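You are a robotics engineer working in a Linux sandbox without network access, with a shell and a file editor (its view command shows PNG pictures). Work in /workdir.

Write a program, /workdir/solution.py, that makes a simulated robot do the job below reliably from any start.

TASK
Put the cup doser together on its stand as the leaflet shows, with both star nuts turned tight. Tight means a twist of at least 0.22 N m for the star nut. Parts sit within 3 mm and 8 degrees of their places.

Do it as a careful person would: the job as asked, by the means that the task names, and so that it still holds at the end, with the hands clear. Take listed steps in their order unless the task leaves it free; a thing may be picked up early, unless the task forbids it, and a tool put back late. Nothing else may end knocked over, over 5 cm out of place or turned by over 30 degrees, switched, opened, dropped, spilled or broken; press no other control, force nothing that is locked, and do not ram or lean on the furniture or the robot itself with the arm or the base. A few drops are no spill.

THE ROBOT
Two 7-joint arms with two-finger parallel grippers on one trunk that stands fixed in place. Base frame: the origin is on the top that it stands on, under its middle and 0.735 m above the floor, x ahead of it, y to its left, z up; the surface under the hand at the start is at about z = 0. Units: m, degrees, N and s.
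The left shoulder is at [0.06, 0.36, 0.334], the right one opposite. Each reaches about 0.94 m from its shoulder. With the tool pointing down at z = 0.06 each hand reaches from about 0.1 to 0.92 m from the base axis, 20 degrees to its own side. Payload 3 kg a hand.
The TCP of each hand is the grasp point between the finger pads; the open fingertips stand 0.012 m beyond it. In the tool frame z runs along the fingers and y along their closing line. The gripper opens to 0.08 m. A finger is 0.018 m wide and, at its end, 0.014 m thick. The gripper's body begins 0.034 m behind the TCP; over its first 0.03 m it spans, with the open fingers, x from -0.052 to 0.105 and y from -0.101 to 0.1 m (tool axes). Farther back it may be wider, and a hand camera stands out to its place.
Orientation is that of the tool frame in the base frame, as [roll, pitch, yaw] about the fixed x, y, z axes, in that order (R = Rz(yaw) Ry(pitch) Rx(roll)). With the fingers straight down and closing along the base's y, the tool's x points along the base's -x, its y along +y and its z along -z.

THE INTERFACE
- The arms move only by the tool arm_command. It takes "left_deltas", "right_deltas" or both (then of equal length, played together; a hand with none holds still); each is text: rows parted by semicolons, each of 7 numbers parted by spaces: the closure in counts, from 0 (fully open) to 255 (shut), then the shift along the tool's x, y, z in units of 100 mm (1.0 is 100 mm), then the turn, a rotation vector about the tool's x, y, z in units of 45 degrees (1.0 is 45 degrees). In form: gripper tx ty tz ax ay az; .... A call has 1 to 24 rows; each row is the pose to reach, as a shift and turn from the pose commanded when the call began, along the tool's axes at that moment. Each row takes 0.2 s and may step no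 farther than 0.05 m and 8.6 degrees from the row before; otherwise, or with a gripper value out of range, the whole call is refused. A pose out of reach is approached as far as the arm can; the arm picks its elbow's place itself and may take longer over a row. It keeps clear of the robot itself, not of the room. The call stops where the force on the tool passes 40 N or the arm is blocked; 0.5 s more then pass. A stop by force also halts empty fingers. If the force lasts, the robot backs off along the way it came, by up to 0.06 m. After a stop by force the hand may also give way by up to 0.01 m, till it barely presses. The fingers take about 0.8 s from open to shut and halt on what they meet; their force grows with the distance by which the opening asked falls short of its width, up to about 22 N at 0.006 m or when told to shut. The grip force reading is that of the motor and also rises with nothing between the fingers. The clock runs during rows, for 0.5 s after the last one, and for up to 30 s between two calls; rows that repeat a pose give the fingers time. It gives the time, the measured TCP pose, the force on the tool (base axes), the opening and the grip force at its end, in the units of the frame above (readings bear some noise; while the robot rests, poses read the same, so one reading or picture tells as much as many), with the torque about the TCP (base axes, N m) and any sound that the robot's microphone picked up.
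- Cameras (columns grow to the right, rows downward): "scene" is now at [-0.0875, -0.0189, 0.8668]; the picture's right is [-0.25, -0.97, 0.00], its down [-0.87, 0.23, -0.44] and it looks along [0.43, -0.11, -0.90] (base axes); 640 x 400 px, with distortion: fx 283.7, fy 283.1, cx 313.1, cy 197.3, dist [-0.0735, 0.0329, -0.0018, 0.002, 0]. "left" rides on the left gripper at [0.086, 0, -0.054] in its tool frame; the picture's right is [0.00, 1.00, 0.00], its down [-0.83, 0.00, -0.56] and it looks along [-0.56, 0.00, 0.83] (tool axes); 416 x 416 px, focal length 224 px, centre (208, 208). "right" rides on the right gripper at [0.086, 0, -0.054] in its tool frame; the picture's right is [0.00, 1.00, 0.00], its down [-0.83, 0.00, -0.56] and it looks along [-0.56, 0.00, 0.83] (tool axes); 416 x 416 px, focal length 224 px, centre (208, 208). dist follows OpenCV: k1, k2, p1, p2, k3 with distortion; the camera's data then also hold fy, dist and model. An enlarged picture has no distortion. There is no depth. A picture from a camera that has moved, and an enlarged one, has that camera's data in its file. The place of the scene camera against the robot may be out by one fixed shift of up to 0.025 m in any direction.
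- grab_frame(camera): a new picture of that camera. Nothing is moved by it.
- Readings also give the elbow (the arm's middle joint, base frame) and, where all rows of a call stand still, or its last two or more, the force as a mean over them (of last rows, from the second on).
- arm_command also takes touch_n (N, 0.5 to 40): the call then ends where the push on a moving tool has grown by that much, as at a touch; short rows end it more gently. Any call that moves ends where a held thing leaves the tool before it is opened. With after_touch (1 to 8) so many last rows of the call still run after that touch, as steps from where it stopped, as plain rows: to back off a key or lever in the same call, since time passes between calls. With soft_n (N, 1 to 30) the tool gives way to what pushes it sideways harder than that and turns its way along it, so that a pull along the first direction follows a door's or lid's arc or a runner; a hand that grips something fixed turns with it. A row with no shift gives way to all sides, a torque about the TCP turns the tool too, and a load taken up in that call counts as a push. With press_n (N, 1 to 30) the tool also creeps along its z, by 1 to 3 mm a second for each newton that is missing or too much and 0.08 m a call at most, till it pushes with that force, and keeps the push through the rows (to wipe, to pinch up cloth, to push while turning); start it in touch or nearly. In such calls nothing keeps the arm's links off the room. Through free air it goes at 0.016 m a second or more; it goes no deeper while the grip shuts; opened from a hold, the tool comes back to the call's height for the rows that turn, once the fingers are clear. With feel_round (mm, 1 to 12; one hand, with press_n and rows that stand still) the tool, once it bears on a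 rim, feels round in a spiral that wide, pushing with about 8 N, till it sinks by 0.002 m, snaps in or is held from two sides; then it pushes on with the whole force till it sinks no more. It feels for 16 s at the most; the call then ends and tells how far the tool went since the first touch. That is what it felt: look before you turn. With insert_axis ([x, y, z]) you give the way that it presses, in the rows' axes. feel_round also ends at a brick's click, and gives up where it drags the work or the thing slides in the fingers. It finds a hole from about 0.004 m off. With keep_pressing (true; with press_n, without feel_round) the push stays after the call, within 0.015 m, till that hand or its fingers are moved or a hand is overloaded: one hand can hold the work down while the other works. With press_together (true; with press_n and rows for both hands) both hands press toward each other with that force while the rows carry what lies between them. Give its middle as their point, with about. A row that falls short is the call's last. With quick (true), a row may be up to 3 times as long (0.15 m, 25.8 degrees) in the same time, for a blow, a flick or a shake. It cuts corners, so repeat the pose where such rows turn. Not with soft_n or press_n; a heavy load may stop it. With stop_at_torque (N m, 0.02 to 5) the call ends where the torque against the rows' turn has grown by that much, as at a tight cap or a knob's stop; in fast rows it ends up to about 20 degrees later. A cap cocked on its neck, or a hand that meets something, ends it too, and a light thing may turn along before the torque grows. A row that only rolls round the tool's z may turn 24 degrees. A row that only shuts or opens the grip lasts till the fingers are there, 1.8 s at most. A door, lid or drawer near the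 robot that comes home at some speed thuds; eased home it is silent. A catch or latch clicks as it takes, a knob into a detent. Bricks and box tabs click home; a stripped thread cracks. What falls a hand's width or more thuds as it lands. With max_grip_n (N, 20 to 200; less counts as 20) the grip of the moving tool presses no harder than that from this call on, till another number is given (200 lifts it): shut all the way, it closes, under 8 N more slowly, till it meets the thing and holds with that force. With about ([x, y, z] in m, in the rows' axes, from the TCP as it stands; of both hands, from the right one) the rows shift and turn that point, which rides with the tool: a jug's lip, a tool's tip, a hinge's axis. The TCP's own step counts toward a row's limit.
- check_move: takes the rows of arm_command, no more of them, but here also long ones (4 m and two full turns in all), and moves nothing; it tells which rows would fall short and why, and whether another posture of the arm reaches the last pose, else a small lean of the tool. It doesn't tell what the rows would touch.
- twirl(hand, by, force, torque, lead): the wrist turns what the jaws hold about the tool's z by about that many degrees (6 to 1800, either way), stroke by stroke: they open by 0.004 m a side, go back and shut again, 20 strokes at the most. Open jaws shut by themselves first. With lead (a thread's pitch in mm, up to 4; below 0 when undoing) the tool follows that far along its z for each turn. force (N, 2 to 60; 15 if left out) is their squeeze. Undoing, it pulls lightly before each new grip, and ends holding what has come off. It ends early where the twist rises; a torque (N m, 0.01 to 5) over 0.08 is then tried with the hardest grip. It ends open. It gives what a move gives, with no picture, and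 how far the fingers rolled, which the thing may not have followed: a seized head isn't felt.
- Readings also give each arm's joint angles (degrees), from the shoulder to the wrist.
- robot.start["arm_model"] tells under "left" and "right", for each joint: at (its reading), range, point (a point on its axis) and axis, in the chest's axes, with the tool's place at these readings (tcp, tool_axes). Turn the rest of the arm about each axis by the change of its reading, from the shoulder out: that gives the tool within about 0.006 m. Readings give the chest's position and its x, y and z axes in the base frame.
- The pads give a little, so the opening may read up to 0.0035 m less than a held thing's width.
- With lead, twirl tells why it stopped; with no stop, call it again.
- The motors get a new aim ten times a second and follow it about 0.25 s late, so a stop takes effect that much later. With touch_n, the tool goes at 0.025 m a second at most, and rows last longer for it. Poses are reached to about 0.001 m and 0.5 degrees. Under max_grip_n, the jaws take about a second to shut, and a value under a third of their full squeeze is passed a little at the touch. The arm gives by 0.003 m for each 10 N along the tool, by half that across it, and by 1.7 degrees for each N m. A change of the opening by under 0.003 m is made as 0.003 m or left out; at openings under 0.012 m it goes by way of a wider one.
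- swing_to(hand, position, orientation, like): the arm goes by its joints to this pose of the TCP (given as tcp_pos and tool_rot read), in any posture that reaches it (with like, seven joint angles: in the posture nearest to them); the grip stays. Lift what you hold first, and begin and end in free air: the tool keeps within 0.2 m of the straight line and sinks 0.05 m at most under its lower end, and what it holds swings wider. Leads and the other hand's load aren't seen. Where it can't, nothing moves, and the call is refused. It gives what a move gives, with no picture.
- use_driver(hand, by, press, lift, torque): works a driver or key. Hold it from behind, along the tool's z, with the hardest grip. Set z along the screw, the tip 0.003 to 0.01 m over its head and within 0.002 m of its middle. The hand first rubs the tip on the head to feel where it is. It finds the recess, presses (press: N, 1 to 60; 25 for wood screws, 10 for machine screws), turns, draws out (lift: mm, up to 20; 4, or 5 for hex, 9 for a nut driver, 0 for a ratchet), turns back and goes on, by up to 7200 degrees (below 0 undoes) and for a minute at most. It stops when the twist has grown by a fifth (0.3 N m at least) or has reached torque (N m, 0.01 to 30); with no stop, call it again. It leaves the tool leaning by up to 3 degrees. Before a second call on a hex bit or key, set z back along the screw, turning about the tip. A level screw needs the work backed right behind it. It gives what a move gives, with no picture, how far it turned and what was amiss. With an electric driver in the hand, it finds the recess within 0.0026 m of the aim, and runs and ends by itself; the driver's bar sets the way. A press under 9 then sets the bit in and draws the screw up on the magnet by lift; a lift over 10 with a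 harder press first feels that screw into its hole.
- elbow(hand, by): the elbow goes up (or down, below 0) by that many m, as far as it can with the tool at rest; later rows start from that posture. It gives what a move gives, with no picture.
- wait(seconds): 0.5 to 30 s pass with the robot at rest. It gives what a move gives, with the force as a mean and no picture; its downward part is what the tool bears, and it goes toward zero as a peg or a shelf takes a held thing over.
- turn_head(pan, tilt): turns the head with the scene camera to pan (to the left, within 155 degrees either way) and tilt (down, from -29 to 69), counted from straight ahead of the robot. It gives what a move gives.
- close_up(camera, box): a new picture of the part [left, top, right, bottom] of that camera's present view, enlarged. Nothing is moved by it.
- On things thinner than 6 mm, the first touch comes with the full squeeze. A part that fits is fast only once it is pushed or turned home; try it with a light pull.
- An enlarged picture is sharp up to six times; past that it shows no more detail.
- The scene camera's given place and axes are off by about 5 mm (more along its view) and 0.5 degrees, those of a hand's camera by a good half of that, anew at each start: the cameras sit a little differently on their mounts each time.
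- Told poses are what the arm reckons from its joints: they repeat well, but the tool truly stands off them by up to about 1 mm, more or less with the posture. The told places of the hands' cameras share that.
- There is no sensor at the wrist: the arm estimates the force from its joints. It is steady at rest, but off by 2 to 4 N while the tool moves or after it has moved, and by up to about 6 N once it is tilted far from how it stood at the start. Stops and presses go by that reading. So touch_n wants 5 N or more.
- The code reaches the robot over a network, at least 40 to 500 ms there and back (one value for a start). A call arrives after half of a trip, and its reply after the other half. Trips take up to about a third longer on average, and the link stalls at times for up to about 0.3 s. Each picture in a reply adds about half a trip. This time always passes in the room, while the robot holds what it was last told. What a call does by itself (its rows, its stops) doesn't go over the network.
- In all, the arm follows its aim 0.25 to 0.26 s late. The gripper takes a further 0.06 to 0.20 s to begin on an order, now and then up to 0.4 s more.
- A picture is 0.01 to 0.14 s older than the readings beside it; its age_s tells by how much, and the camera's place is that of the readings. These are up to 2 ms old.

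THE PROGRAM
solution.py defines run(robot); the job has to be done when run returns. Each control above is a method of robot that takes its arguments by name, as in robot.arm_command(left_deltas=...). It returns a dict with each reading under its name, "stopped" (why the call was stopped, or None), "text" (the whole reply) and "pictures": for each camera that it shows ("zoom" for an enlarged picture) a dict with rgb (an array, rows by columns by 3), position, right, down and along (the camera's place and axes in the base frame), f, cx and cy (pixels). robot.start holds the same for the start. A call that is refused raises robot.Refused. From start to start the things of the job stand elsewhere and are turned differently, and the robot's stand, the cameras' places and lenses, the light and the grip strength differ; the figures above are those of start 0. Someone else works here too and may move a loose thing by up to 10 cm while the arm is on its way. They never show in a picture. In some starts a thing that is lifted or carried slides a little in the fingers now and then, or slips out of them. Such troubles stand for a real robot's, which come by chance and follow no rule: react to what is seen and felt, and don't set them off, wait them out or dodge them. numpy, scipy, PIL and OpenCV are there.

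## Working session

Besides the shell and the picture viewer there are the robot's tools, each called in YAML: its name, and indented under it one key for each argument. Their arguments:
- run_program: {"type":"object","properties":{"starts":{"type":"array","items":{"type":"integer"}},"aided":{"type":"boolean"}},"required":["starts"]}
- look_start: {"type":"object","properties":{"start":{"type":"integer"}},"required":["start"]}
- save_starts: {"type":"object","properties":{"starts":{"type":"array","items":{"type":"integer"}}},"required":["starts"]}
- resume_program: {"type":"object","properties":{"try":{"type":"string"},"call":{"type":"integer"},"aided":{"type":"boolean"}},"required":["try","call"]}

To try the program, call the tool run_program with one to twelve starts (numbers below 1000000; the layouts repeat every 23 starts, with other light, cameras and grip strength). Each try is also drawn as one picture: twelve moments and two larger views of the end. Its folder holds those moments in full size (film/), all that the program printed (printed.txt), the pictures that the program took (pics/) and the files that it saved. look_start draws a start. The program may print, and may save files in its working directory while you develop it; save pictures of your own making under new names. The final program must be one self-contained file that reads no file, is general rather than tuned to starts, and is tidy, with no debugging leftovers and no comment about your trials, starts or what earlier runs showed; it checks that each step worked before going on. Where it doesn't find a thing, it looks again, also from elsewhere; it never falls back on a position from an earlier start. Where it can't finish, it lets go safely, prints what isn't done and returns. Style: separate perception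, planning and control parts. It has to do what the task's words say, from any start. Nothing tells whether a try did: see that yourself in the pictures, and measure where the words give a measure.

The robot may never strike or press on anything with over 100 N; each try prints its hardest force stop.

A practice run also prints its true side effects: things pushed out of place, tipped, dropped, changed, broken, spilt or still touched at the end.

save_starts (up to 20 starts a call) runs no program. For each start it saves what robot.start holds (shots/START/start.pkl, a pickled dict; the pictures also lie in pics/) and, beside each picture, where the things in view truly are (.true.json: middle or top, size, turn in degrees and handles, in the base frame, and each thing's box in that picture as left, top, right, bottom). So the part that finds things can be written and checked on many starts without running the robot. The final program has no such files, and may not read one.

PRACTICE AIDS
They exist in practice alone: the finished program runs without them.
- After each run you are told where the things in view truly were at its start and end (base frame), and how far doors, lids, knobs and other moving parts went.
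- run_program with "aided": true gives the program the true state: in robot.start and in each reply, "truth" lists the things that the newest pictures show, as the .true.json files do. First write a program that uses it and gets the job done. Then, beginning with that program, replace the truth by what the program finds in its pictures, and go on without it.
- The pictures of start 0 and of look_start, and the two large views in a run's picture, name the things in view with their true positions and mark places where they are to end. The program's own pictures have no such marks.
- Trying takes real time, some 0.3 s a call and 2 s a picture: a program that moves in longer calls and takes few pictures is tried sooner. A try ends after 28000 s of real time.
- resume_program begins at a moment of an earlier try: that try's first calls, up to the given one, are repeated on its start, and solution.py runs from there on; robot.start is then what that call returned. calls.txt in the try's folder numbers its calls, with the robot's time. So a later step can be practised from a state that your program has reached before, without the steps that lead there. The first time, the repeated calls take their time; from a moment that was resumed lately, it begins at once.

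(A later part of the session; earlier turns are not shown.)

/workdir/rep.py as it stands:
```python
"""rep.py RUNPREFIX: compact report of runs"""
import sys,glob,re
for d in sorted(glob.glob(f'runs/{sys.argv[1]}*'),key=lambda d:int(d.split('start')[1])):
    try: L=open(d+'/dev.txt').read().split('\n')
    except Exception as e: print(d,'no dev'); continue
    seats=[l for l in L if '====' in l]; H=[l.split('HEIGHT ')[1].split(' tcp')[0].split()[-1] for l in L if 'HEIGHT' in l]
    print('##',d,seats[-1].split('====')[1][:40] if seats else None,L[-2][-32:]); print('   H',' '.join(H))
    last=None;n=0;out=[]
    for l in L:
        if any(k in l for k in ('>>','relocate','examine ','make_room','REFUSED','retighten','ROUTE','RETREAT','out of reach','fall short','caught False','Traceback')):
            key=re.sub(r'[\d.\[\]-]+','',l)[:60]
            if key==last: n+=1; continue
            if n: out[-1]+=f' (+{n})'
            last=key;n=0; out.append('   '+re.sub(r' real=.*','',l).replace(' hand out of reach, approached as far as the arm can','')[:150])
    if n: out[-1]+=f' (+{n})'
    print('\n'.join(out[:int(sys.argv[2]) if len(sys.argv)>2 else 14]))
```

run_program:
  starts: [342,343,344,345,346,347,348,349,350,351,352,353]

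```text
start 342: the program ran to its end; ended at 1935 s after 1039 calls; force stops 0; side effects: none; picture: runs/040_start342/film.png
truly, at the start (base frame, m): thrust ring middle [0.261, 0.041, 0.005], turned -80.0 degrees; cup disc middle [0.424, 0.133, 0.013], turned -70.0 degrees; dose spacer middle [0.243, -0.059, 0.007], turned 18.0 degrees; liner disc middle [0.407, -0.434, 0.013], turned -89.0 degrees; dosing cup middle [0.331, 0.349, 0.019], turned 143.0 degrees; cup liner middle [0.584, -0.423, 0.02], turned -106.0 degrees; dosing cup middle [0.284, 0.24, 0.019], turned 90.0 degrees; cup liner middle [0.24, -0.256, 0.02], turned -28.0 degrees; dosing cup middle [0.083, 0.074, 0.019], turned 77.0 degrees; cup liner middle [0.414, -0.55, 0.02], turned 164.0 degrees; dosing cup middle [0.279, 0.172, 0.019], turned 43.0 degrees; dosing cup middle [0.56, 0.339, 0.019], turned -160.0 degrees; cup liner middle [0.658, -0.453, 0.02], turned -21.0 degrees; dosing cup middle [0.123, 0.191, 0.019], turned 28.0 degrees; post sleeve middle [0.534, -0.132, 0.036], turned -88.0 degrees; leaf scraper middle [0.388, -0.024, 0.01], turned 16.0 degrees
truly, at the end (base frame, m): cup disc middle [0.39, -0.14, 0.039], turned -30.0 degrees; liner disc middle [0.39, -0.14, 0.079], turned -30.0 degrees; dosing cup middle [0.343, -0.113, 0.037], turned -37.0 degrees; cup liner middle [0.391, -0.196, 0.062], turned -62.0 degrees; cup liner middle [0.343, -0.113, 0.062], turned -75.0 degrees; cup liner middle [0.437, -0.113, 0.062], turned -137.0 degrees; dosing cup middle [0.391, -0.195, 0.037], turned -25.0 degrees; cup liner middle [0.343, -0.168, 0.062], turned 8.0 degrees; dosing cup middle [0.39, -0.085, 0.037], turned 7.0 degrees; cup liner middle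 [0.438, -0.168, 0.062], turned -53.0 degrees; cup liner middle [0.39, -0.086, 0.062], turned -157.0 degrees; post sleeve middle [0.389, -0.252, 0.048], turned -92.0 degrees; leaf scraper middle [0.39, -0.22, 0.093], turned -91.0 degrees; star nut middle [0.39, -0.252, 0.114], turned -1.0 degrees; star nut middle [0.39, -0.14, 0.103], turned -168.0 degrees
[109] >> Trying again: the star nut slipped out of the fingers.
[181] >> Trying again: the post sleeve slipped out of the fingers.
[894] >> Trying again: the star nut slipped out of the fingers.
[1033] >> The cup doser is assembled. 4 [1039] END real 3993 cpu 530

start 343: the program ran to its end; ended at 1900 s after 838 calls; force stops 0; side effects: none; picture: runs/040_start343/film.png
truly, at the start (base frame, m): thrust ring middle [0.626, 0.268, 0.005], turned -97.0 degrees; cup disc middle [0.419, 0.249, 0.013], turned -59.0 degrees; dose spacer middle [0.119, -0.231, 0.007], turned -20.0 degrees; liner disc middle [0.45, -0.276, 0.013], turned -96.0 degrees; dosing cup middle [0.233, 0.434, 0.019], turned 49.0 degrees; cup liner middle [0.196, -0.229, 0.02], turned -94.0 degrees; dosing cup middle [0.144, 0.163, 0.019], turned -24.0 degrees; cup liner middle [0.317, -0.345, 0.02], turned -116.0 degrees; dosing cup middle [0.394, 0.422, 0.019], turned -103.0 degrees; cup liner middle [0.17, -0.162, 0.02], turned -88.0 degrees; dosing cup middle [0.224, 0.204, 0.019], turned -100.0 degrees; cup liner middle [0.199, -0.288, 0.02], turned 80.0 degrees; dosing cup middle [0.458, 0.415, 0.019], turned -156.0 degrees; cup liner middle [0.381, -0.416, 0.02], turned -162.0 degrees; dosing cup middle [0.324, 0.457, 0.019], turned 74.0 degrees; cup liner middle [0.608, -0.284, 0.02], turned -34.0 degrees
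truly, at the end (base frame, m): thrust ring middle [0.39, 0.01, 0.021], turned -84.0 degrees; cup disc middle [0.39, 0.01, 0.039], turned -90.0 degrees; liner disc middle [0.39, 0.01, 0.079], turned -91.0 degrees; dosing cup middle [0.343, -0.017, 0.037], turned -13.0 degrees; cup liner middle [0.391, 0.065, 0.062], turned -65.0 degrees; cup liner middle [0.344, 0.038, 0.062], turned 74.0 degrees; dosing cup middle [0.437, -0.019, 0.037], turned -71.0 degrees; cup liner middle [0.39, -0.045, 0.062], turned -58.0 degrees; cup liner middle [0.343, -0.016, 0.062], turned 137.0 degrees; dosing cup middle [0.39, -0.045, 0.037], turned -11.0 degrees; cup liner middle [0.439, 0.037, 0.062], turned -117.0 degrees; dosing cup middle [0.343, 0.038, 0.037], turned -128.0 degrees; cup liner middle [0.437, -0.018, 0.062], turned 56.0 degrees; post sleeve middle [0.39, -0.103, 0.048], turned -180.0 degrees; leaf scraper middle [0.391, -0.07, 0.093], turned -92.0 degrees; star nut middle [0.39, 0.01, 0.103], turned 113.0 degrees
[160] >> Trying again: the cup disc is no longer where it was.
[832] >> The cup doser is assembled. 2 [838] END real 3567 cpu 131

start 344: the program ran to its end; ended at 1864 s after 938 calls; force stops 0; side effects: none; picture: runs/040_start344/film.png
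truly, at the start (base frame, m): thrust ring middle [0.243, 0.135, 0.005], turned 50.0 degrees; cup disc middle [0.442, 0.157, 0.013], turned -76.0 degrees; dose spacer middle [0.361, -0.523, 0.007], turned -63.0 degrees; liner disc middle [0.395, -0.378, 0.013], turned 0.0 degrees; dosing cup middle [0.134, 0.09, 0.019], turned 128.0 degrees; cup liner middle [0.21, -0.238, 0.02], turned 102.0 degrees; dosing cup middle [0.284, 0.207, 0.019], turned 120.0 degrees; cup liner middle [0.212, -0.36, 0.02], turned -91.0 degrees; dosing cup middle [0.289, 0.371, 0.019], turned -117.0 degrees; cup liner middle [0.66, -0.389, 0.02], turned -90.0 degrees; dosing cup middle [0.247, -0.051, 0.019], turned -78.0 degrees; cup liner middle [0.3, -0.613, 0.02], turned 73.0 degrees; dosing cup middle [0.512, 0.298, 0.019], turned -89.0 degrees; cup liner middle [0.491, -0.587, 0.02], turned -56.0 degrees; dosing cup middle [0.366, 0.437, 0.019], turned -11.0 degrees; post sleeve middle [0.493, -0.512, 0.036], turned -47.0 degrees
truly, at the end (base frame, m): cup disc middle [0.39, -0.09, 0.039], turned -90.0 degrees; liner disc middle [0.39, -0.09, 0.079], turned 29.0 degrees; dosing cup middle [0.438, -0.117, 0.037], turned 38.0 degrees; cup liner middle [0.391, -0.035, 0.062], turned -139.0 degrees; cup liner middle [0.344, -0.062, 0.062], turned -91.0 degrees; dosing cup middle [0.343, -0.117, 0.037], turned -132.0 degrees; cup liner middle [0.39, -0.144, 0.062], turned -63.0 degrees; cup liner middle [0.439, -0.063, 0.062], turned 146.0 degrees; dosing cup middle [0.391, -0.035, 0.037], turned -77.0 degrees; cup liner middle [0.438, -0.117, 0.062], turned -103.0 degrees; dosing cup middle [0.344, -0.062, 0.037], turned -164.0 degrees; cup liner middle [0.343, -0.117, 0.062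], turned -93.0 degrees; post sleeve middle [0.389, -0.202, 0.048], turned -9.0 degrees; leaf scraper middle [0.39, -0.171, 0.093], turned -91.0 degrees; star nut middle [0.39, -0.202, 0.114], turned -33.0 degrees; star nut middle [0.39, -0.09, 0.103], turned 12.0 degrees
[524] >> Trying again: there is no clear way for the left arm.
[826] >> Trying again: the star nut slipped out of the fingers.
[868] >> Trying again: the star nut slipped out of the fingers.
[928] >> The cup doser is assembled. 4 [936] END real 3664 cpu 139

start 345: the program ran to its end; ended at 2047 s after 1087 calls; force stops 0; side effects: none; picture: runs/040_start345/film.png
truly, at the start (base frame, m): thrust ring middle [0.231, 0.03, 0.005], turned -116.0 degrees; cup disc middle [0.434, 0.091, 0.013], turned -88.0 degrees; liner disc middle [0.417, -0.482, 0.013], turned -91.0 degrees; dosing cup middle [0.4, 0.228, 0.019], turned 143.0 degrees; dosing cup middle [0.122, 0.216, 0.019], turned 88.0 degrees; cup liner middle [0.2, -0.183, 0.02], turned 78.0 degrees; dosing cup middle [0.272, 0.153, 0.019], turned -29.0 degrees; cup liner middle [0.571, -0.486, 0.02], turned -121.0 degrees; dosing cup middle [0.211, -0.059, 0.019], turned 106.0 degrees; dosing cup middle [0.593, 0.1, 0.019], turned -73.0 degrees; cup liner middle [0.238, -0.35, 0.02], turned -175.0 degrees; dosing cup middle [0.624, 0.166, 0.019], turned 16.0 degrees; cup liner middle [0.524, -0.35, 0.02], turned -104.0 degrees; post sleeve middle [0.525, -0.218, 0.036], turned 23.0 degrees; leaf scraper middle [0.181, -0.121, 0.01], turned -1.0 degrees; star nut middle [0.502, -0.285, 0.011], turned -108.0 degrees
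truly, at the end (base frame, m): cup disc middle [0.39, -0.19, 0.039], turned -90.0 degrees; liner disc middle [0.39, -0.19, 0.079], turned -30.0 degrees; cup liner middle [0.343, -0.218, 0.062], turned 14.0 degrees; dosing cup middle [0.343, -0.218, 0.037], turned -158.0 degrees; cup liner middle [0.438, -0.162, 0.062], turned 13.0 degrees; cup liner middle [0.438, -0.217, 0.062], turned -165.0 degrees; cup liner middle [0.39, -0.136, 0.062], turned -154.0 degrees; dosing cup middle [0.343, -0.163, 0.037], turned 17.0 degrees; cup liner middle [0.343, -0.163, 0.062], turned 88.0 degrees; dosing cup middle [0.438, -0.217, 0.037], turned 76.0 degrees; cup liner middle [0.391, -0.246, 0.062], turned -88.0 degrees; post sleeve middle [0.39, -0.303, 0.048], turned 48.0 degrees; leaf scraper middle [0.39, -0.271, 0.093], turned -91.0 degrees; star nut middle [0.39, -0.19, 0.103], turned -33.0 degrees; star nut middle [0.39, -0.302, 0.114], turned -107.0 degrees
[515] >> Trying again: the right hand cannot go in that way.
[650] >> Trying again: the cup liner slipped out of the fingers.
[695] >> Trying again: the cup liner slipped out of the fingers.
[1078] >> The cup doser is assembled. 18 [1087] END real 3851 cpu 179

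start 346: the program ran to its end; ended at 1743 s after 758 calls; force stops 0; side effects: none; picture: runs/040_start346/film.png
truly, at the start (base frame, m): thrust ring middle [0.247, -0.254, 0.005], turned -90.0 degrees; cup disc middle [0.304, 0.161, 0.013], turned -179.0 degrees; dose spacer middle [0.195, -0.167, 0.007], turned -100.0 degrees; liner disc middle [0.389, -0.325, 0.013], turned 76.0 degrees; dosing cup middle [0.236, -0.053, 0.019], turned 85.0 degrees; cup liner middle [0.494, -0.122, 0.02], turned -167.0 degrees; dosing cup middle [0.502, 0.226, 0.019], turned -83.0 degrees; cup liner middle [0.614, -0.584, 0.02], turned -126.0 degrees; dosing cup middle [0.197, 0.003, 0.019], turned -172.0 degrees; cup liner middle [0.624, -0.408, 0.02], turned -41.0 degrees; dosing cup middle [0.335, 0.043, 0.019], turned 10.0 degrees; cup liner middle [0.447, -0.568, 0.02], turned 107.0 degrees; dosing cup middle [0.156, 0.182, 0.019], turned -22.0 degrees; cup liner middle [0.418, -0.47, 0.02], turned -64.0 degrees; dosing cup middle [0.5, 0.135, 0.019], turned -121.0 degrees; cup liner middle [0.528, -0.294, 0.02], turned -50.0 degrees
truly, at the end (base frame, m): cup disc middle [0.39, -0.09, 0.039], turned 150.0 degrees; liner disc middle [0.39, -0.09, 0.079], turned 90.0 degrees; cup liner middle [0.391, -0.145, 0.062], turned -76.0 degrees; dosing cup middle [0.439, -0.063, 0.037], turned 35.0 degrees; cup liner middle [0.343, -0.063, 0.062], turned -21.0 degrees; dosing cup middle [0.343, -0.062, 0.037], turned 127.0 degrees; cup liner middle [0.437, -0.117, 0.062], turned -73.0 degrees; cup liner middle [0.39, -0.035, 0.062], turned -162.0 degrees; dosing cup middle [0.343, -0.117, 0.037], turned -79.0 degrees; cup liner middle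 [0.343, -0.117, 0.062], turned -34.0 degrees; dosing cup middle [0.437, -0.118, 0.037], turned -48.0 degrees; cup liner middle [0.438, -0.063, 0.062], turned -21.0 degrees; post sleeve middle [0.39, -0.202, 0.048], turned -95.0 degrees; leaf scraper middle [0.39, -0.171, 0.093], turned -91.0 degrees; star nut middle [0.39, -0.09, 0.103], turned -50.0 degrees; star nut middle [0.39, -0.202, 0.114], turned 123.0 degrees
[750] >> The cup doser is assembled. 1 [758] END real 3365 cpu 105

start 347: the program ran to its end; ended at 1622 s after 822 calls; force stops 0; side effects: none; picture: runs/040_start347/film.png
truly, at the start (base frame, m): thrust ring middle [0.299, 0.388, 0.005], turned 120.0 degrees; cup disc middle [0.425, 0.155, 0.013], turned -90.0 degrees; dose spacer middle [0.535, -0.195, 0.007], turned -125.0 degrees; liner disc middle [0.391, -0.316, 0.013], turned -104.0 degrees; dosing cup middle [0.386, 0.329, 0.019], turned -37.0 degrees; cup liner middle [0.451, -0.564, 0.02], turned -121.0 degrees; dosing cup middle [0.216, 0.223, 0.019], turned 153.0 degrees; dosing cup middle [0.179, 0.122, 0.019], turned -27.0 degrees; cup liner middle [0.445, -0.47, 0.02], turned 40.0 degrees; dosing cup middle [0.569, 0.207, 0.019], turned -59.0 degrees; cup liner middle [0.233, -0.217, 0.02], turned 103.0 degrees; dosing cup middle [0.275, 0.31, 0.019], turned -85.0 degrees; cup liner middle [0.219, -0.389, 0.02], turned 124.0 degrees; dosing cup middle [0.263, 0.129, 0.019], turned 97.0 degrees; post sleeve middle [0.608, -0.434, 0.036], turned -111.0 degrees; leaf scraper middle [0.545, -0.064, 0.01], turned -97.0 degrees
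truly, at the end (base frame, m): thrust ring middle [0.39, -0.091, 0.021], turned 100.0 degrees; cup disc middle [0.39, -0.09, 0.039], turned -90.0 degrees; liner disc middle [0.39, -0.09, 0.079], turned -90.0 degrees; dosing cup middle [0.39, -0.035, 0.037], turned -22.0 degrees; cup liner middle [0.438, -0.062, 0.062], turned -62.0 degrees; dosing cup middle [0.343, -0.063, 0.037], turned -147.0 degrees; cup liner middle [0.343, -0.063, 0.062], turned 118.0 degrees; cup liner middle [0.438, -0.118, 0.062], turned 24.0 degrees; dosing cup middle [0.438, -0.117, 0.037], turned -153.0 degrees; cup liner middle [0.391, -0.035, 0.062], turned 131.0 degrees; dosing cup middle [0.343, -0.118, 0.037], turned 5.0 degrees; cup liner middle [0.343, -0.117, 0.062], turned -13.0 degrees; cup liner middle [0.39, -0.145, 0.062], turned -64.0 degrees; post sleeve middle [0.391, -0.202, 0.048], turned -68.0 degrees; leaf scraper middle [0.39, -0.171, 0.093], turned -91.0 degrees; star nut middle [0.39, -0.09, 0.103], turned 144.0 degrees
[814] >> The cup doser is assembled. 1 [822] END real 3387 cpu 112

start 348: the program ran to its end; ended at 1896 s after 917 calls; force stops 0; side effects: none; picture: runs/040_start348/film.png
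truly, at the start (base frame, m): thrust ring middle [0.022, 0.219, 0.005], turned 47.0 degrees; cup disc middle [0.351, 0.269, 0.013], turned -76.0 degrees; dose spacer middle [0.003, -0.121, 0.007], turned 58.0 degrees; liner disc middle [0.295, -0.254, 0.013], turned -83.0 degrees; dosing cup middle [0.175, 0.144, 0.019], turned -59.0 degrees; cup liner middle [0.2, -0.091, 0.02], turned 156.0 degrees; dosing cup middle [0.605, 0.446, 0.019], turned 7.0 degrees; cup liner middle [0.375, -0.379, 0.02], turned 167.0 degrees; dosing cup middle [0.292, 0.565, 0.019], turned -37.0 degrees; cup liner middle [0.33, -0.463, 0.02], turned 175.0 degrees; dosing cup middle [0.434, 0.436, 0.019], turned -38.0 degrees; cup liner middle [0.433, -0.371, 0.02], turned -105.0 degrees; cup liner middle [0.505, -0.344, 0.02], turned -78.0 degrees; dosing cup middle [0.332, 0.409, 0.019], turned -171.0 degrees; cup liner middle [0.471, -0.482, 0.02], turned 100.0 degrees; post sleeve middle [0.374, -0.124, 0.036], turned -6.0 degrees
truly, at the end (base frame, m): cup disc middle [0.34, 0.06, 0.039], turned -90.0 degrees; liner disc middle [0.34, 0.06, 0.079], turned -90.0 degrees; dosing cup middle [0.341, 0.005, 0.037], turned -125.0 degrees; cup liner middle [0.34, 0.005, 0.062], turned 172.0 degrees; dosing cup middle [0.388, 0.032, 0.037], turned 34.0 degrees; cup liner middle [0.293, 0.088, 0.062], turned -118.0 degrees; dosing cup middle [0.341, 0.115, 0.037], turned 102.0 degrees; cup liner middle [0.293, 0.033, 0.062], turned -76.0 degrees; dosing cup middle [0.388, 0.087, 0.037], turned 55.0 degrees; cup liner middle [0.341, 0.116, 0.062], turned -40.0 degrees; dosing cup middle [0.293, 0.032, 0.037], turned -44.0 degrees; cup liner middle [0.388, 0.032, 0.062], turned -3.0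 degrees; dosing cup middle [0.293, 0.088, 0.037], turned -135.0 degrees; cup liner middle [0.388, 0.088, 0.062], turned 148.0 degrees; post sleeve middle [0.34, -0.052, 0.048], turned 28.0 degrees; leaf scraper middle [0.341, -0.021, 0.093], turned -92.0 degrees
[101] >> Trying again: the star nut is no longer where it was.
[911] >> The cup doser is assembled. 2 [917] END real 3720 cpu 137

start 349: the program ran to its end; ended at 2278 s after 1064 calls; force stops 0; side effects: none; picture: runs/040_start349/film.png
truly, at the start (base frame, m): thrust ring middle [0.219, 0.104, 0.005], turned -69.0 degrees; cup disc middle [0.375, 0.253, 0.013], turned 88.0 degrees; dose spacer middle [0.671, -0.251, 0.007], turned -15.0 degrees; liner disc middle [0.445, -0.286, 0.013], turned -86.0 degrees; dosing cup middle [0.536, 0.391, 0.019], turned -65.0 degrees; cup liner middle [0.218, -0.282, 0.02], turned 117.0 degrees; dosing cup middle [0.243, 0.259, 0.019], turned 107.0 degrees; cup liner middle [0.382, -0.486, 0.02], turned -27.0 degrees; dosing cup middle [0.091, 0.2, 0.019], turned 24.0 degrees; cup liner middle [0.301, -0.179, 0.02], turned 130.0 degrees; dosing cup middle [0.11, 0.029, 0.019], turned 16.0 degrees; cup liner middle [0.174, -0.108, 0.02], turned 80.0 degrees; dosing cup middle [0.42, 0.4, 0.019], turned -135.0 degrees; cup liner middle [0.279, -0.326, 0.02], turned 17.0 degrees; dosing cup middle [0.299, 0.43, 0.019], turned 157.0 degrees; post sleeve middle [0.506, -0.133, 0.036], turned -32.0 degrees
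truly, at the end (base frame, m): cup disc middle [0.39, 0.01, 0.039], turned 90.0 degrees; liner disc middle [0.39, 0.01, 0.079], turned -30.0 degrees; dosing cup middle [0.439, -0.018, 0.037], turned -16.0 degrees; cup liner middle [0.343, 0.037, 0.062], turned 76.0 degrees; dosing cup middle [0.343, 0.038, 0.037], turned -73.0 degrees; cup liner middle [0.391, -0.045, 0.062], turned 33.0 degrees; cup liner middle [0.438, -0.017, 0.062], turned 69.0 degrees; dosing cup middle [0.391, -0.045, 0.037], turned -40.0 degrees; cup liner middle [0.438, 0.037, 0.062], turned 95.0 degrees; dosing cup middle [0.438, 0.038, 0.037], turned -31.0 degrees; cup liner middle [0.391, 0.065, 0.062], turned -154.0 degrees; dosing cup middle [0.342, -0.018, 0.037], turned 61.0 degrees; cup liner middle [0.343, -0.017, 0.062], turned 60.0 degrees; post sleeve middle [0.39, -0.102, 0.048], turned 14.0 degrees; leaf scraper middle [0.39, -0.071, 0.093], turned -91.0 degrees; star nut middle [0.39, -0.102, 0.114], turned -76.0 degrees
[394] >> Trying again: the right hand cannot go in that way.
[555] >> Trying again: the dose spacer slipped out of the fingers.
[893] >> Trying again: the cup liner slipped out of the fingers.
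[1058] >> The cup doser is assembled. 7 [1064] END real 4031 cpu 201

start 350: the program ran to its end; ended at 2202 s after 1039 calls; force stops 0; side effects: none; picture: runs/040_start350/film.png
truly, at the start (base frame, m): thrust ring middle [0.271, 0.395, 0.005], turned 13.0 degrees; cup disc middle [0.401, 0.336, 0.013], turned -82.0 degrees; dose spacer middle [0.114, -0.179, 0.007], turned 89.0 degrees; liner disc middle [0.441, -0.192, 0.013], turned 9.0 degrees; dosing cup middle [0.237, 0.088, 0.019], turned -105.0 degrees; cup liner middle [0.305, -0.251, 0.02], turned 125.0 degrees; dosing cup middle [0.19, 0.46, 0.019], turned -84.0 degrees; cup liner middle [0.138, 0.04, 0.02], turned -3.0 degrees; dosing cup middle [0.463, 0.627, 0.019], turned -125.0 degrees; cup liner middle [0.291, -0.314, 0.02], turned 149.0 degrees; dosing cup middle [0.201, 0.537, 0.019], turned -141.0 degrees; cup liner middle [0.182, -0.075, 0.02], turned 144.0 degrees; dosing cup middle [0.481, 0.5, 0.019], turned 86.0 degrees; cup liner middle [0.541, -0.409, 0.02], turned 21.0 degrees; dosing cup middle [0.285, 0.47, 0.019], turned -140.0 degrees; cup liner middle [0.605, -0.326, 0.02], turned -34.0 degrees
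truly, at the end (base frame, m): thrust ring middle [0.39, 0.109, 0.021], turned 153.0 degrees; cup disc middle [0.39, 0.11, 0.039], turned -90.0 degrees; liner disc middle [0.39, 0.11, 0.079], turned 30.0 degrees; cup liner middle [0.438, 0.082, 0.062], turned 81.0 degrees; dosing cup middle [0.343, 0.138, 0.037], turned -19.0 degrees; cup liner middle [0.343, 0.138, 0.062], turned -49.0 degrees; dosing cup middle [0.437, 0.137, 0.037], turned -68.0 degrees; cup liner middle [0.343, 0.083, 0.062], turned -87.0 degrees; dosing cup middle [0.343, 0.083, 0.037], turned 33.0 degrees; cup liner middle [0.39, 0.055, 0.062], turned 173.0 degrees; dosing cup middle [0.438, 0.082, 0.037], turned 111.0 degrees; cup liner middle [0.391, 0.165, 0.062], turned 80.0 degrees; dosing cup middle [0.391, 0.165, 0.037], turned -158.0 degrees; cup liner middle [0.437, 0.137, 0.062], turned -7.0 degrees; post sleeve middle [0.39, -0.002, 0.048], turned 72.0 degrees; leaf scraper middle [0.391, 0.029, 0.093], turned -91.0 degrees
[1034] >> The cup doser is assembled. 1 [1039] END real 3943 cpu 312

start 351: the program ran to its end; ended at 2158 s after 1035 calls; force stops 0; side effects: none; picture: runs/040_start351/film.png
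truly, at the start (base frame, m): cup disc middle [0.373, 0.233, 0.013], turned -68.0 degrees; dose spacer middle [0.509, -0.096, 0.007], turned 172.0 degrees; liner disc middle [0.239, -0.431, 0.013], turned -117.0 degrees; dosing cup middle [0.575, 0.355, 0.019], turned -156.0 degrees; cup liner middle [0.395, -0.415, 0.02], turned -2.0 degrees; dosing cup middle [0.227, 0.279, 0.019], turned -100.0 degrees; cup liner middle [0.38, -0.308, 0.02], turned 171.0 degrees; dosing cup middle [0.518, 0.468, 0.019], turned -164.0 degrees; cup liner middle [0.629, -0.301, 0.02], turned -25.0 degrees; dosing cup middle [0.205, 0.381, 0.019], turned 143.0 degrees; cup liner middle [0.528, -0.498, 0.02], turned -153.0 degrees; dosing cup middle [0.487, 0.385, 0.019], turned -48.0 degrees; cup liner middle [0.264, -0.16, 0.02], turned 68.0 degrees; dosing cup middle [0.42, 0.411, 0.019], turned -80.0 degrees; cup liner middle [0.323, -0.268, 0.02], turned 103.0 degrees; post sleeve middle [0.158, -0.088, 0.036], turned -102.0 degrees
truly, at the end (base frame, m): cup disc middle [0.39, 0.01, 0.039], turned -30.0 degrees; liner disc middle [0.39, 0.01, 0.079], turned -31.0 degrees; dosing cup middle [0.389, -0.045, 0.037], turned 9.0 degrees; cup liner middle [0.344, 0.038, 0.062], turned -91.0 degrees; cup liner middle [0.438, -0.018, 0.062], turned 162.0 degrees; dosing cup middle [0.439, 0.038, 0.037], turned -77.0 degrees; cup liner middle [0.391, 0.065, 0.062], turned 18.0 degrees; dosing cup middle [0.343, -0.017, 0.037], turned 118.0 degrees; cup liner middle [0.439, 0.037, 0.062], turned -108.0 degrees; dosing cup middle [0.438, -0.018, 0.037], turned -1.0 degrees; cup liner middle [0.39, -0.045, 0.062], turned 85.0 degrees; dosing cup middle [0.391, 0.065, 0.037], turned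 76.0 degrees; cup liner middle [0.343, -0.017, 0.062], turned 145.0 degrees; post sleeve middle [0.391, -0.102, 0.048], turned -119.0 degrees; leaf scraper middle [0.391, -0.07, 0.093], turned -92.0 degrees; star nut middle [0.39, -0.102, 0.114], turned 106.0 degrees
[613] >> Trying again: the cup liner slipped out of the fingers.
[727] >> Trying again: the cup liner slipped out of the fingers.
[1030] >> The cup doser is assembled. 3 [1035] END real 3975 cpu 196

start 352: the program ran to its end; ended at 1915 s after 853 calls; force stops 0; side effects: none; picture: runs/040_start352/film.png
truly, at the start (base frame, m): thrust ring middle [0.229, 0.107, 0.005], turned 63.0 degrees; cup disc middle [0.376, 0.368, 0.013], turned -87.0 degrees; dose spacer middle [0.254, -0.163, 0.007], turned -19.0 degrees; liner disc middle [0.404, -0.168, 0.013], turned -91.0 degrees; dosing cup middle [0.178, -0.002, 0.019], turned 168.0 degrees; cup liner middle [0.14, -0.085, 0.02], turned 37.0 degrees; dosing cup middle [0.363, 0.55, 0.019], turned 47.0 degrees; cup liner middle [0.156, -0.252, 0.02], turned 86.0 degrees; dosing cup middle [0.292, 0.572, 0.019], turned 90.0 degrees; cup liner middle [0.213, -0.244, 0.02], turned -174.0 degrees; dosing cup middle [0.704, 0.37, 0.019], turned 36.0 degrees; cup liner middle [0.422, -0.405, 0.02], turned 91.0 degrees; dosing cup middle [0.514, 0.595, 0.019], turned -163.0 degrees; cup liner middle [0.323, -0.304, 0.02], turned 137.0 degrees; cup liner middle [0.483, -0.35, 0.02], turned -2.0 degrees; post sleeve middle [0.273, -0.083, 0.036], turned -113.0 degrees
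truly, at the end (base frame, m): cup disc middle [0.39, 0.11, 0.039], turned -90.0 degrees; liner disc middle [0.39, 0.11, 0.079], turned -91.0 degrees; dosing cup middle [0.389, 0.055, 0.037], turned 95.0 degrees; cup liner middle [0.39, 0.055, 0.062], turned 39.0 degrees; dosing cup middle [0.39, 0.164, 0.037], turned -178.0 degrees; cup liner middle [0.342, 0.083, 0.062], turned -81.0 degrees; dosing cup middle [0.343, 0.138, 0.037], turned -90.0 degrees; cup liner middle [0.343, 0.138, 0.062], turned 164.0 degrees; dosing cup middle [0.438, 0.082, 0.037], turned 78.0 degrees; cup liner middle [0.391, 0.164, 0.062], turned 142.0 degrees; dosing cup middle [0.438, 0.138, 0.037], turned -91.0 degrees; cup liner middle [0.438, 0.082, 0.062], turned -23.0 degrees; dosing cup middle [0.343, 0.082, 0.037], turned -46.0 degrees; cup liner middle [0.439, 0.137, 0.062], turned 28.0 degrees; post sleeve middle [0.389, -0.002, 0.048], turned -79.0 degrees; leaf scraper middle [0.391, 0.029, 0.093], turned -92.0 degrees
[848] >> The cup doser is assembled. 1 [853] END real 3649 cpu 126

start 353: the program ran to its end; ended at 1639 s after 795 calls; force stops 0; side effects: none; picture: runs/040_start353/film.png
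truly, at the start (base frame, m): thrust ring middle [0.197, -0.015, 0.005], turned -102.0 degrees; cup disc middle [0.427, 0.187, 0.013], turned -55.0 degrees; dose spacer middle [0.324, -0.519, 0.007], turned 55.0 degrees; liner disc middle [0.393, -0.39, 0.013], turned -87.0 degrees; dosing cup middle [0.128, -0.026, 0.019], turned -72.0 degrees; cup liner middle [0.272, -0.339, 0.02], turned 39.0 degrees; dosing cup middle [0.216, -0.113, 0.019], turned 24.0 degrees; dosing cup middle [0.292, 0.347, 0.019], turned 155.0 degrees; cup liner middle [0.333, -0.251, 0.02], turned 175.0 degrees; dosing cup middle [0.106, 0.069, 0.019], turned 88.0 degrees; cup liner middle [0.594, -0.514, 0.02], turned 72.0 degrees; dosing cup middle [0.49, 0.418, 0.019], turned 13.0 degrees; cup liner middle [0.472, -0.512, 0.02], turned -131.0 degrees; dosing cup middle [0.368, 0.408, 0.019], turned -130.0 degrees; cup liner middle [0.473, -0.634, 0.02], turned -45.0 degrees; post sleeve middle [0.656, -0.376, 0.036], turned 76.0 degrees
truly, at the end (base frame, m): cup disc middle [0.39, -0.09, 0.039], turned -30.0 degrees; liner disc middle [0.39, -0.09, 0.079], turned -30.0 degrees; cup liner middle [0.343, -0.062, 0.062], turned 159.0 degrees; cup liner middle [0.343, -0.118, 0.062], turned 74.0 degrees; cup liner middle [0.39, -0.035, 0.062], turned 174.0 degrees; dosing cup middle [0.391, -0.145, 0.037], turned 22.0 degrees; cup liner middle [0.438, -0.117, 0.062], turned 52.0 degrees; dosing cup middle [0.438, -0.117, 0.037], turned 43.0 degrees; cup liner middle [0.39, -0.145, 0.062], turned -41.0 degrees; dosing cup middle [0.39, -0.035, 0.037], turned 17.0 degrees; cup liner middle [0.438, -0.062, 0.062], turned 13.0 degrees; post sleeve middle [0.39, -0.202, 0.048], turned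 108.0 degrees; leaf scraper middle [0.39, -0.171, 0.093], turned -91.0 degrees; star nut middle [0.39, -0.202, 0.114], turned 115.0 degrees; star nut middle [0.39, -0.09, 0.103], turned -74.0 degrees; tasting cup middle [0.128, 0.9, 0.017], turned -90.0 degrees
[787] >> The cup doser is assembled. 1 [795] END real 3363 cpu 113
```

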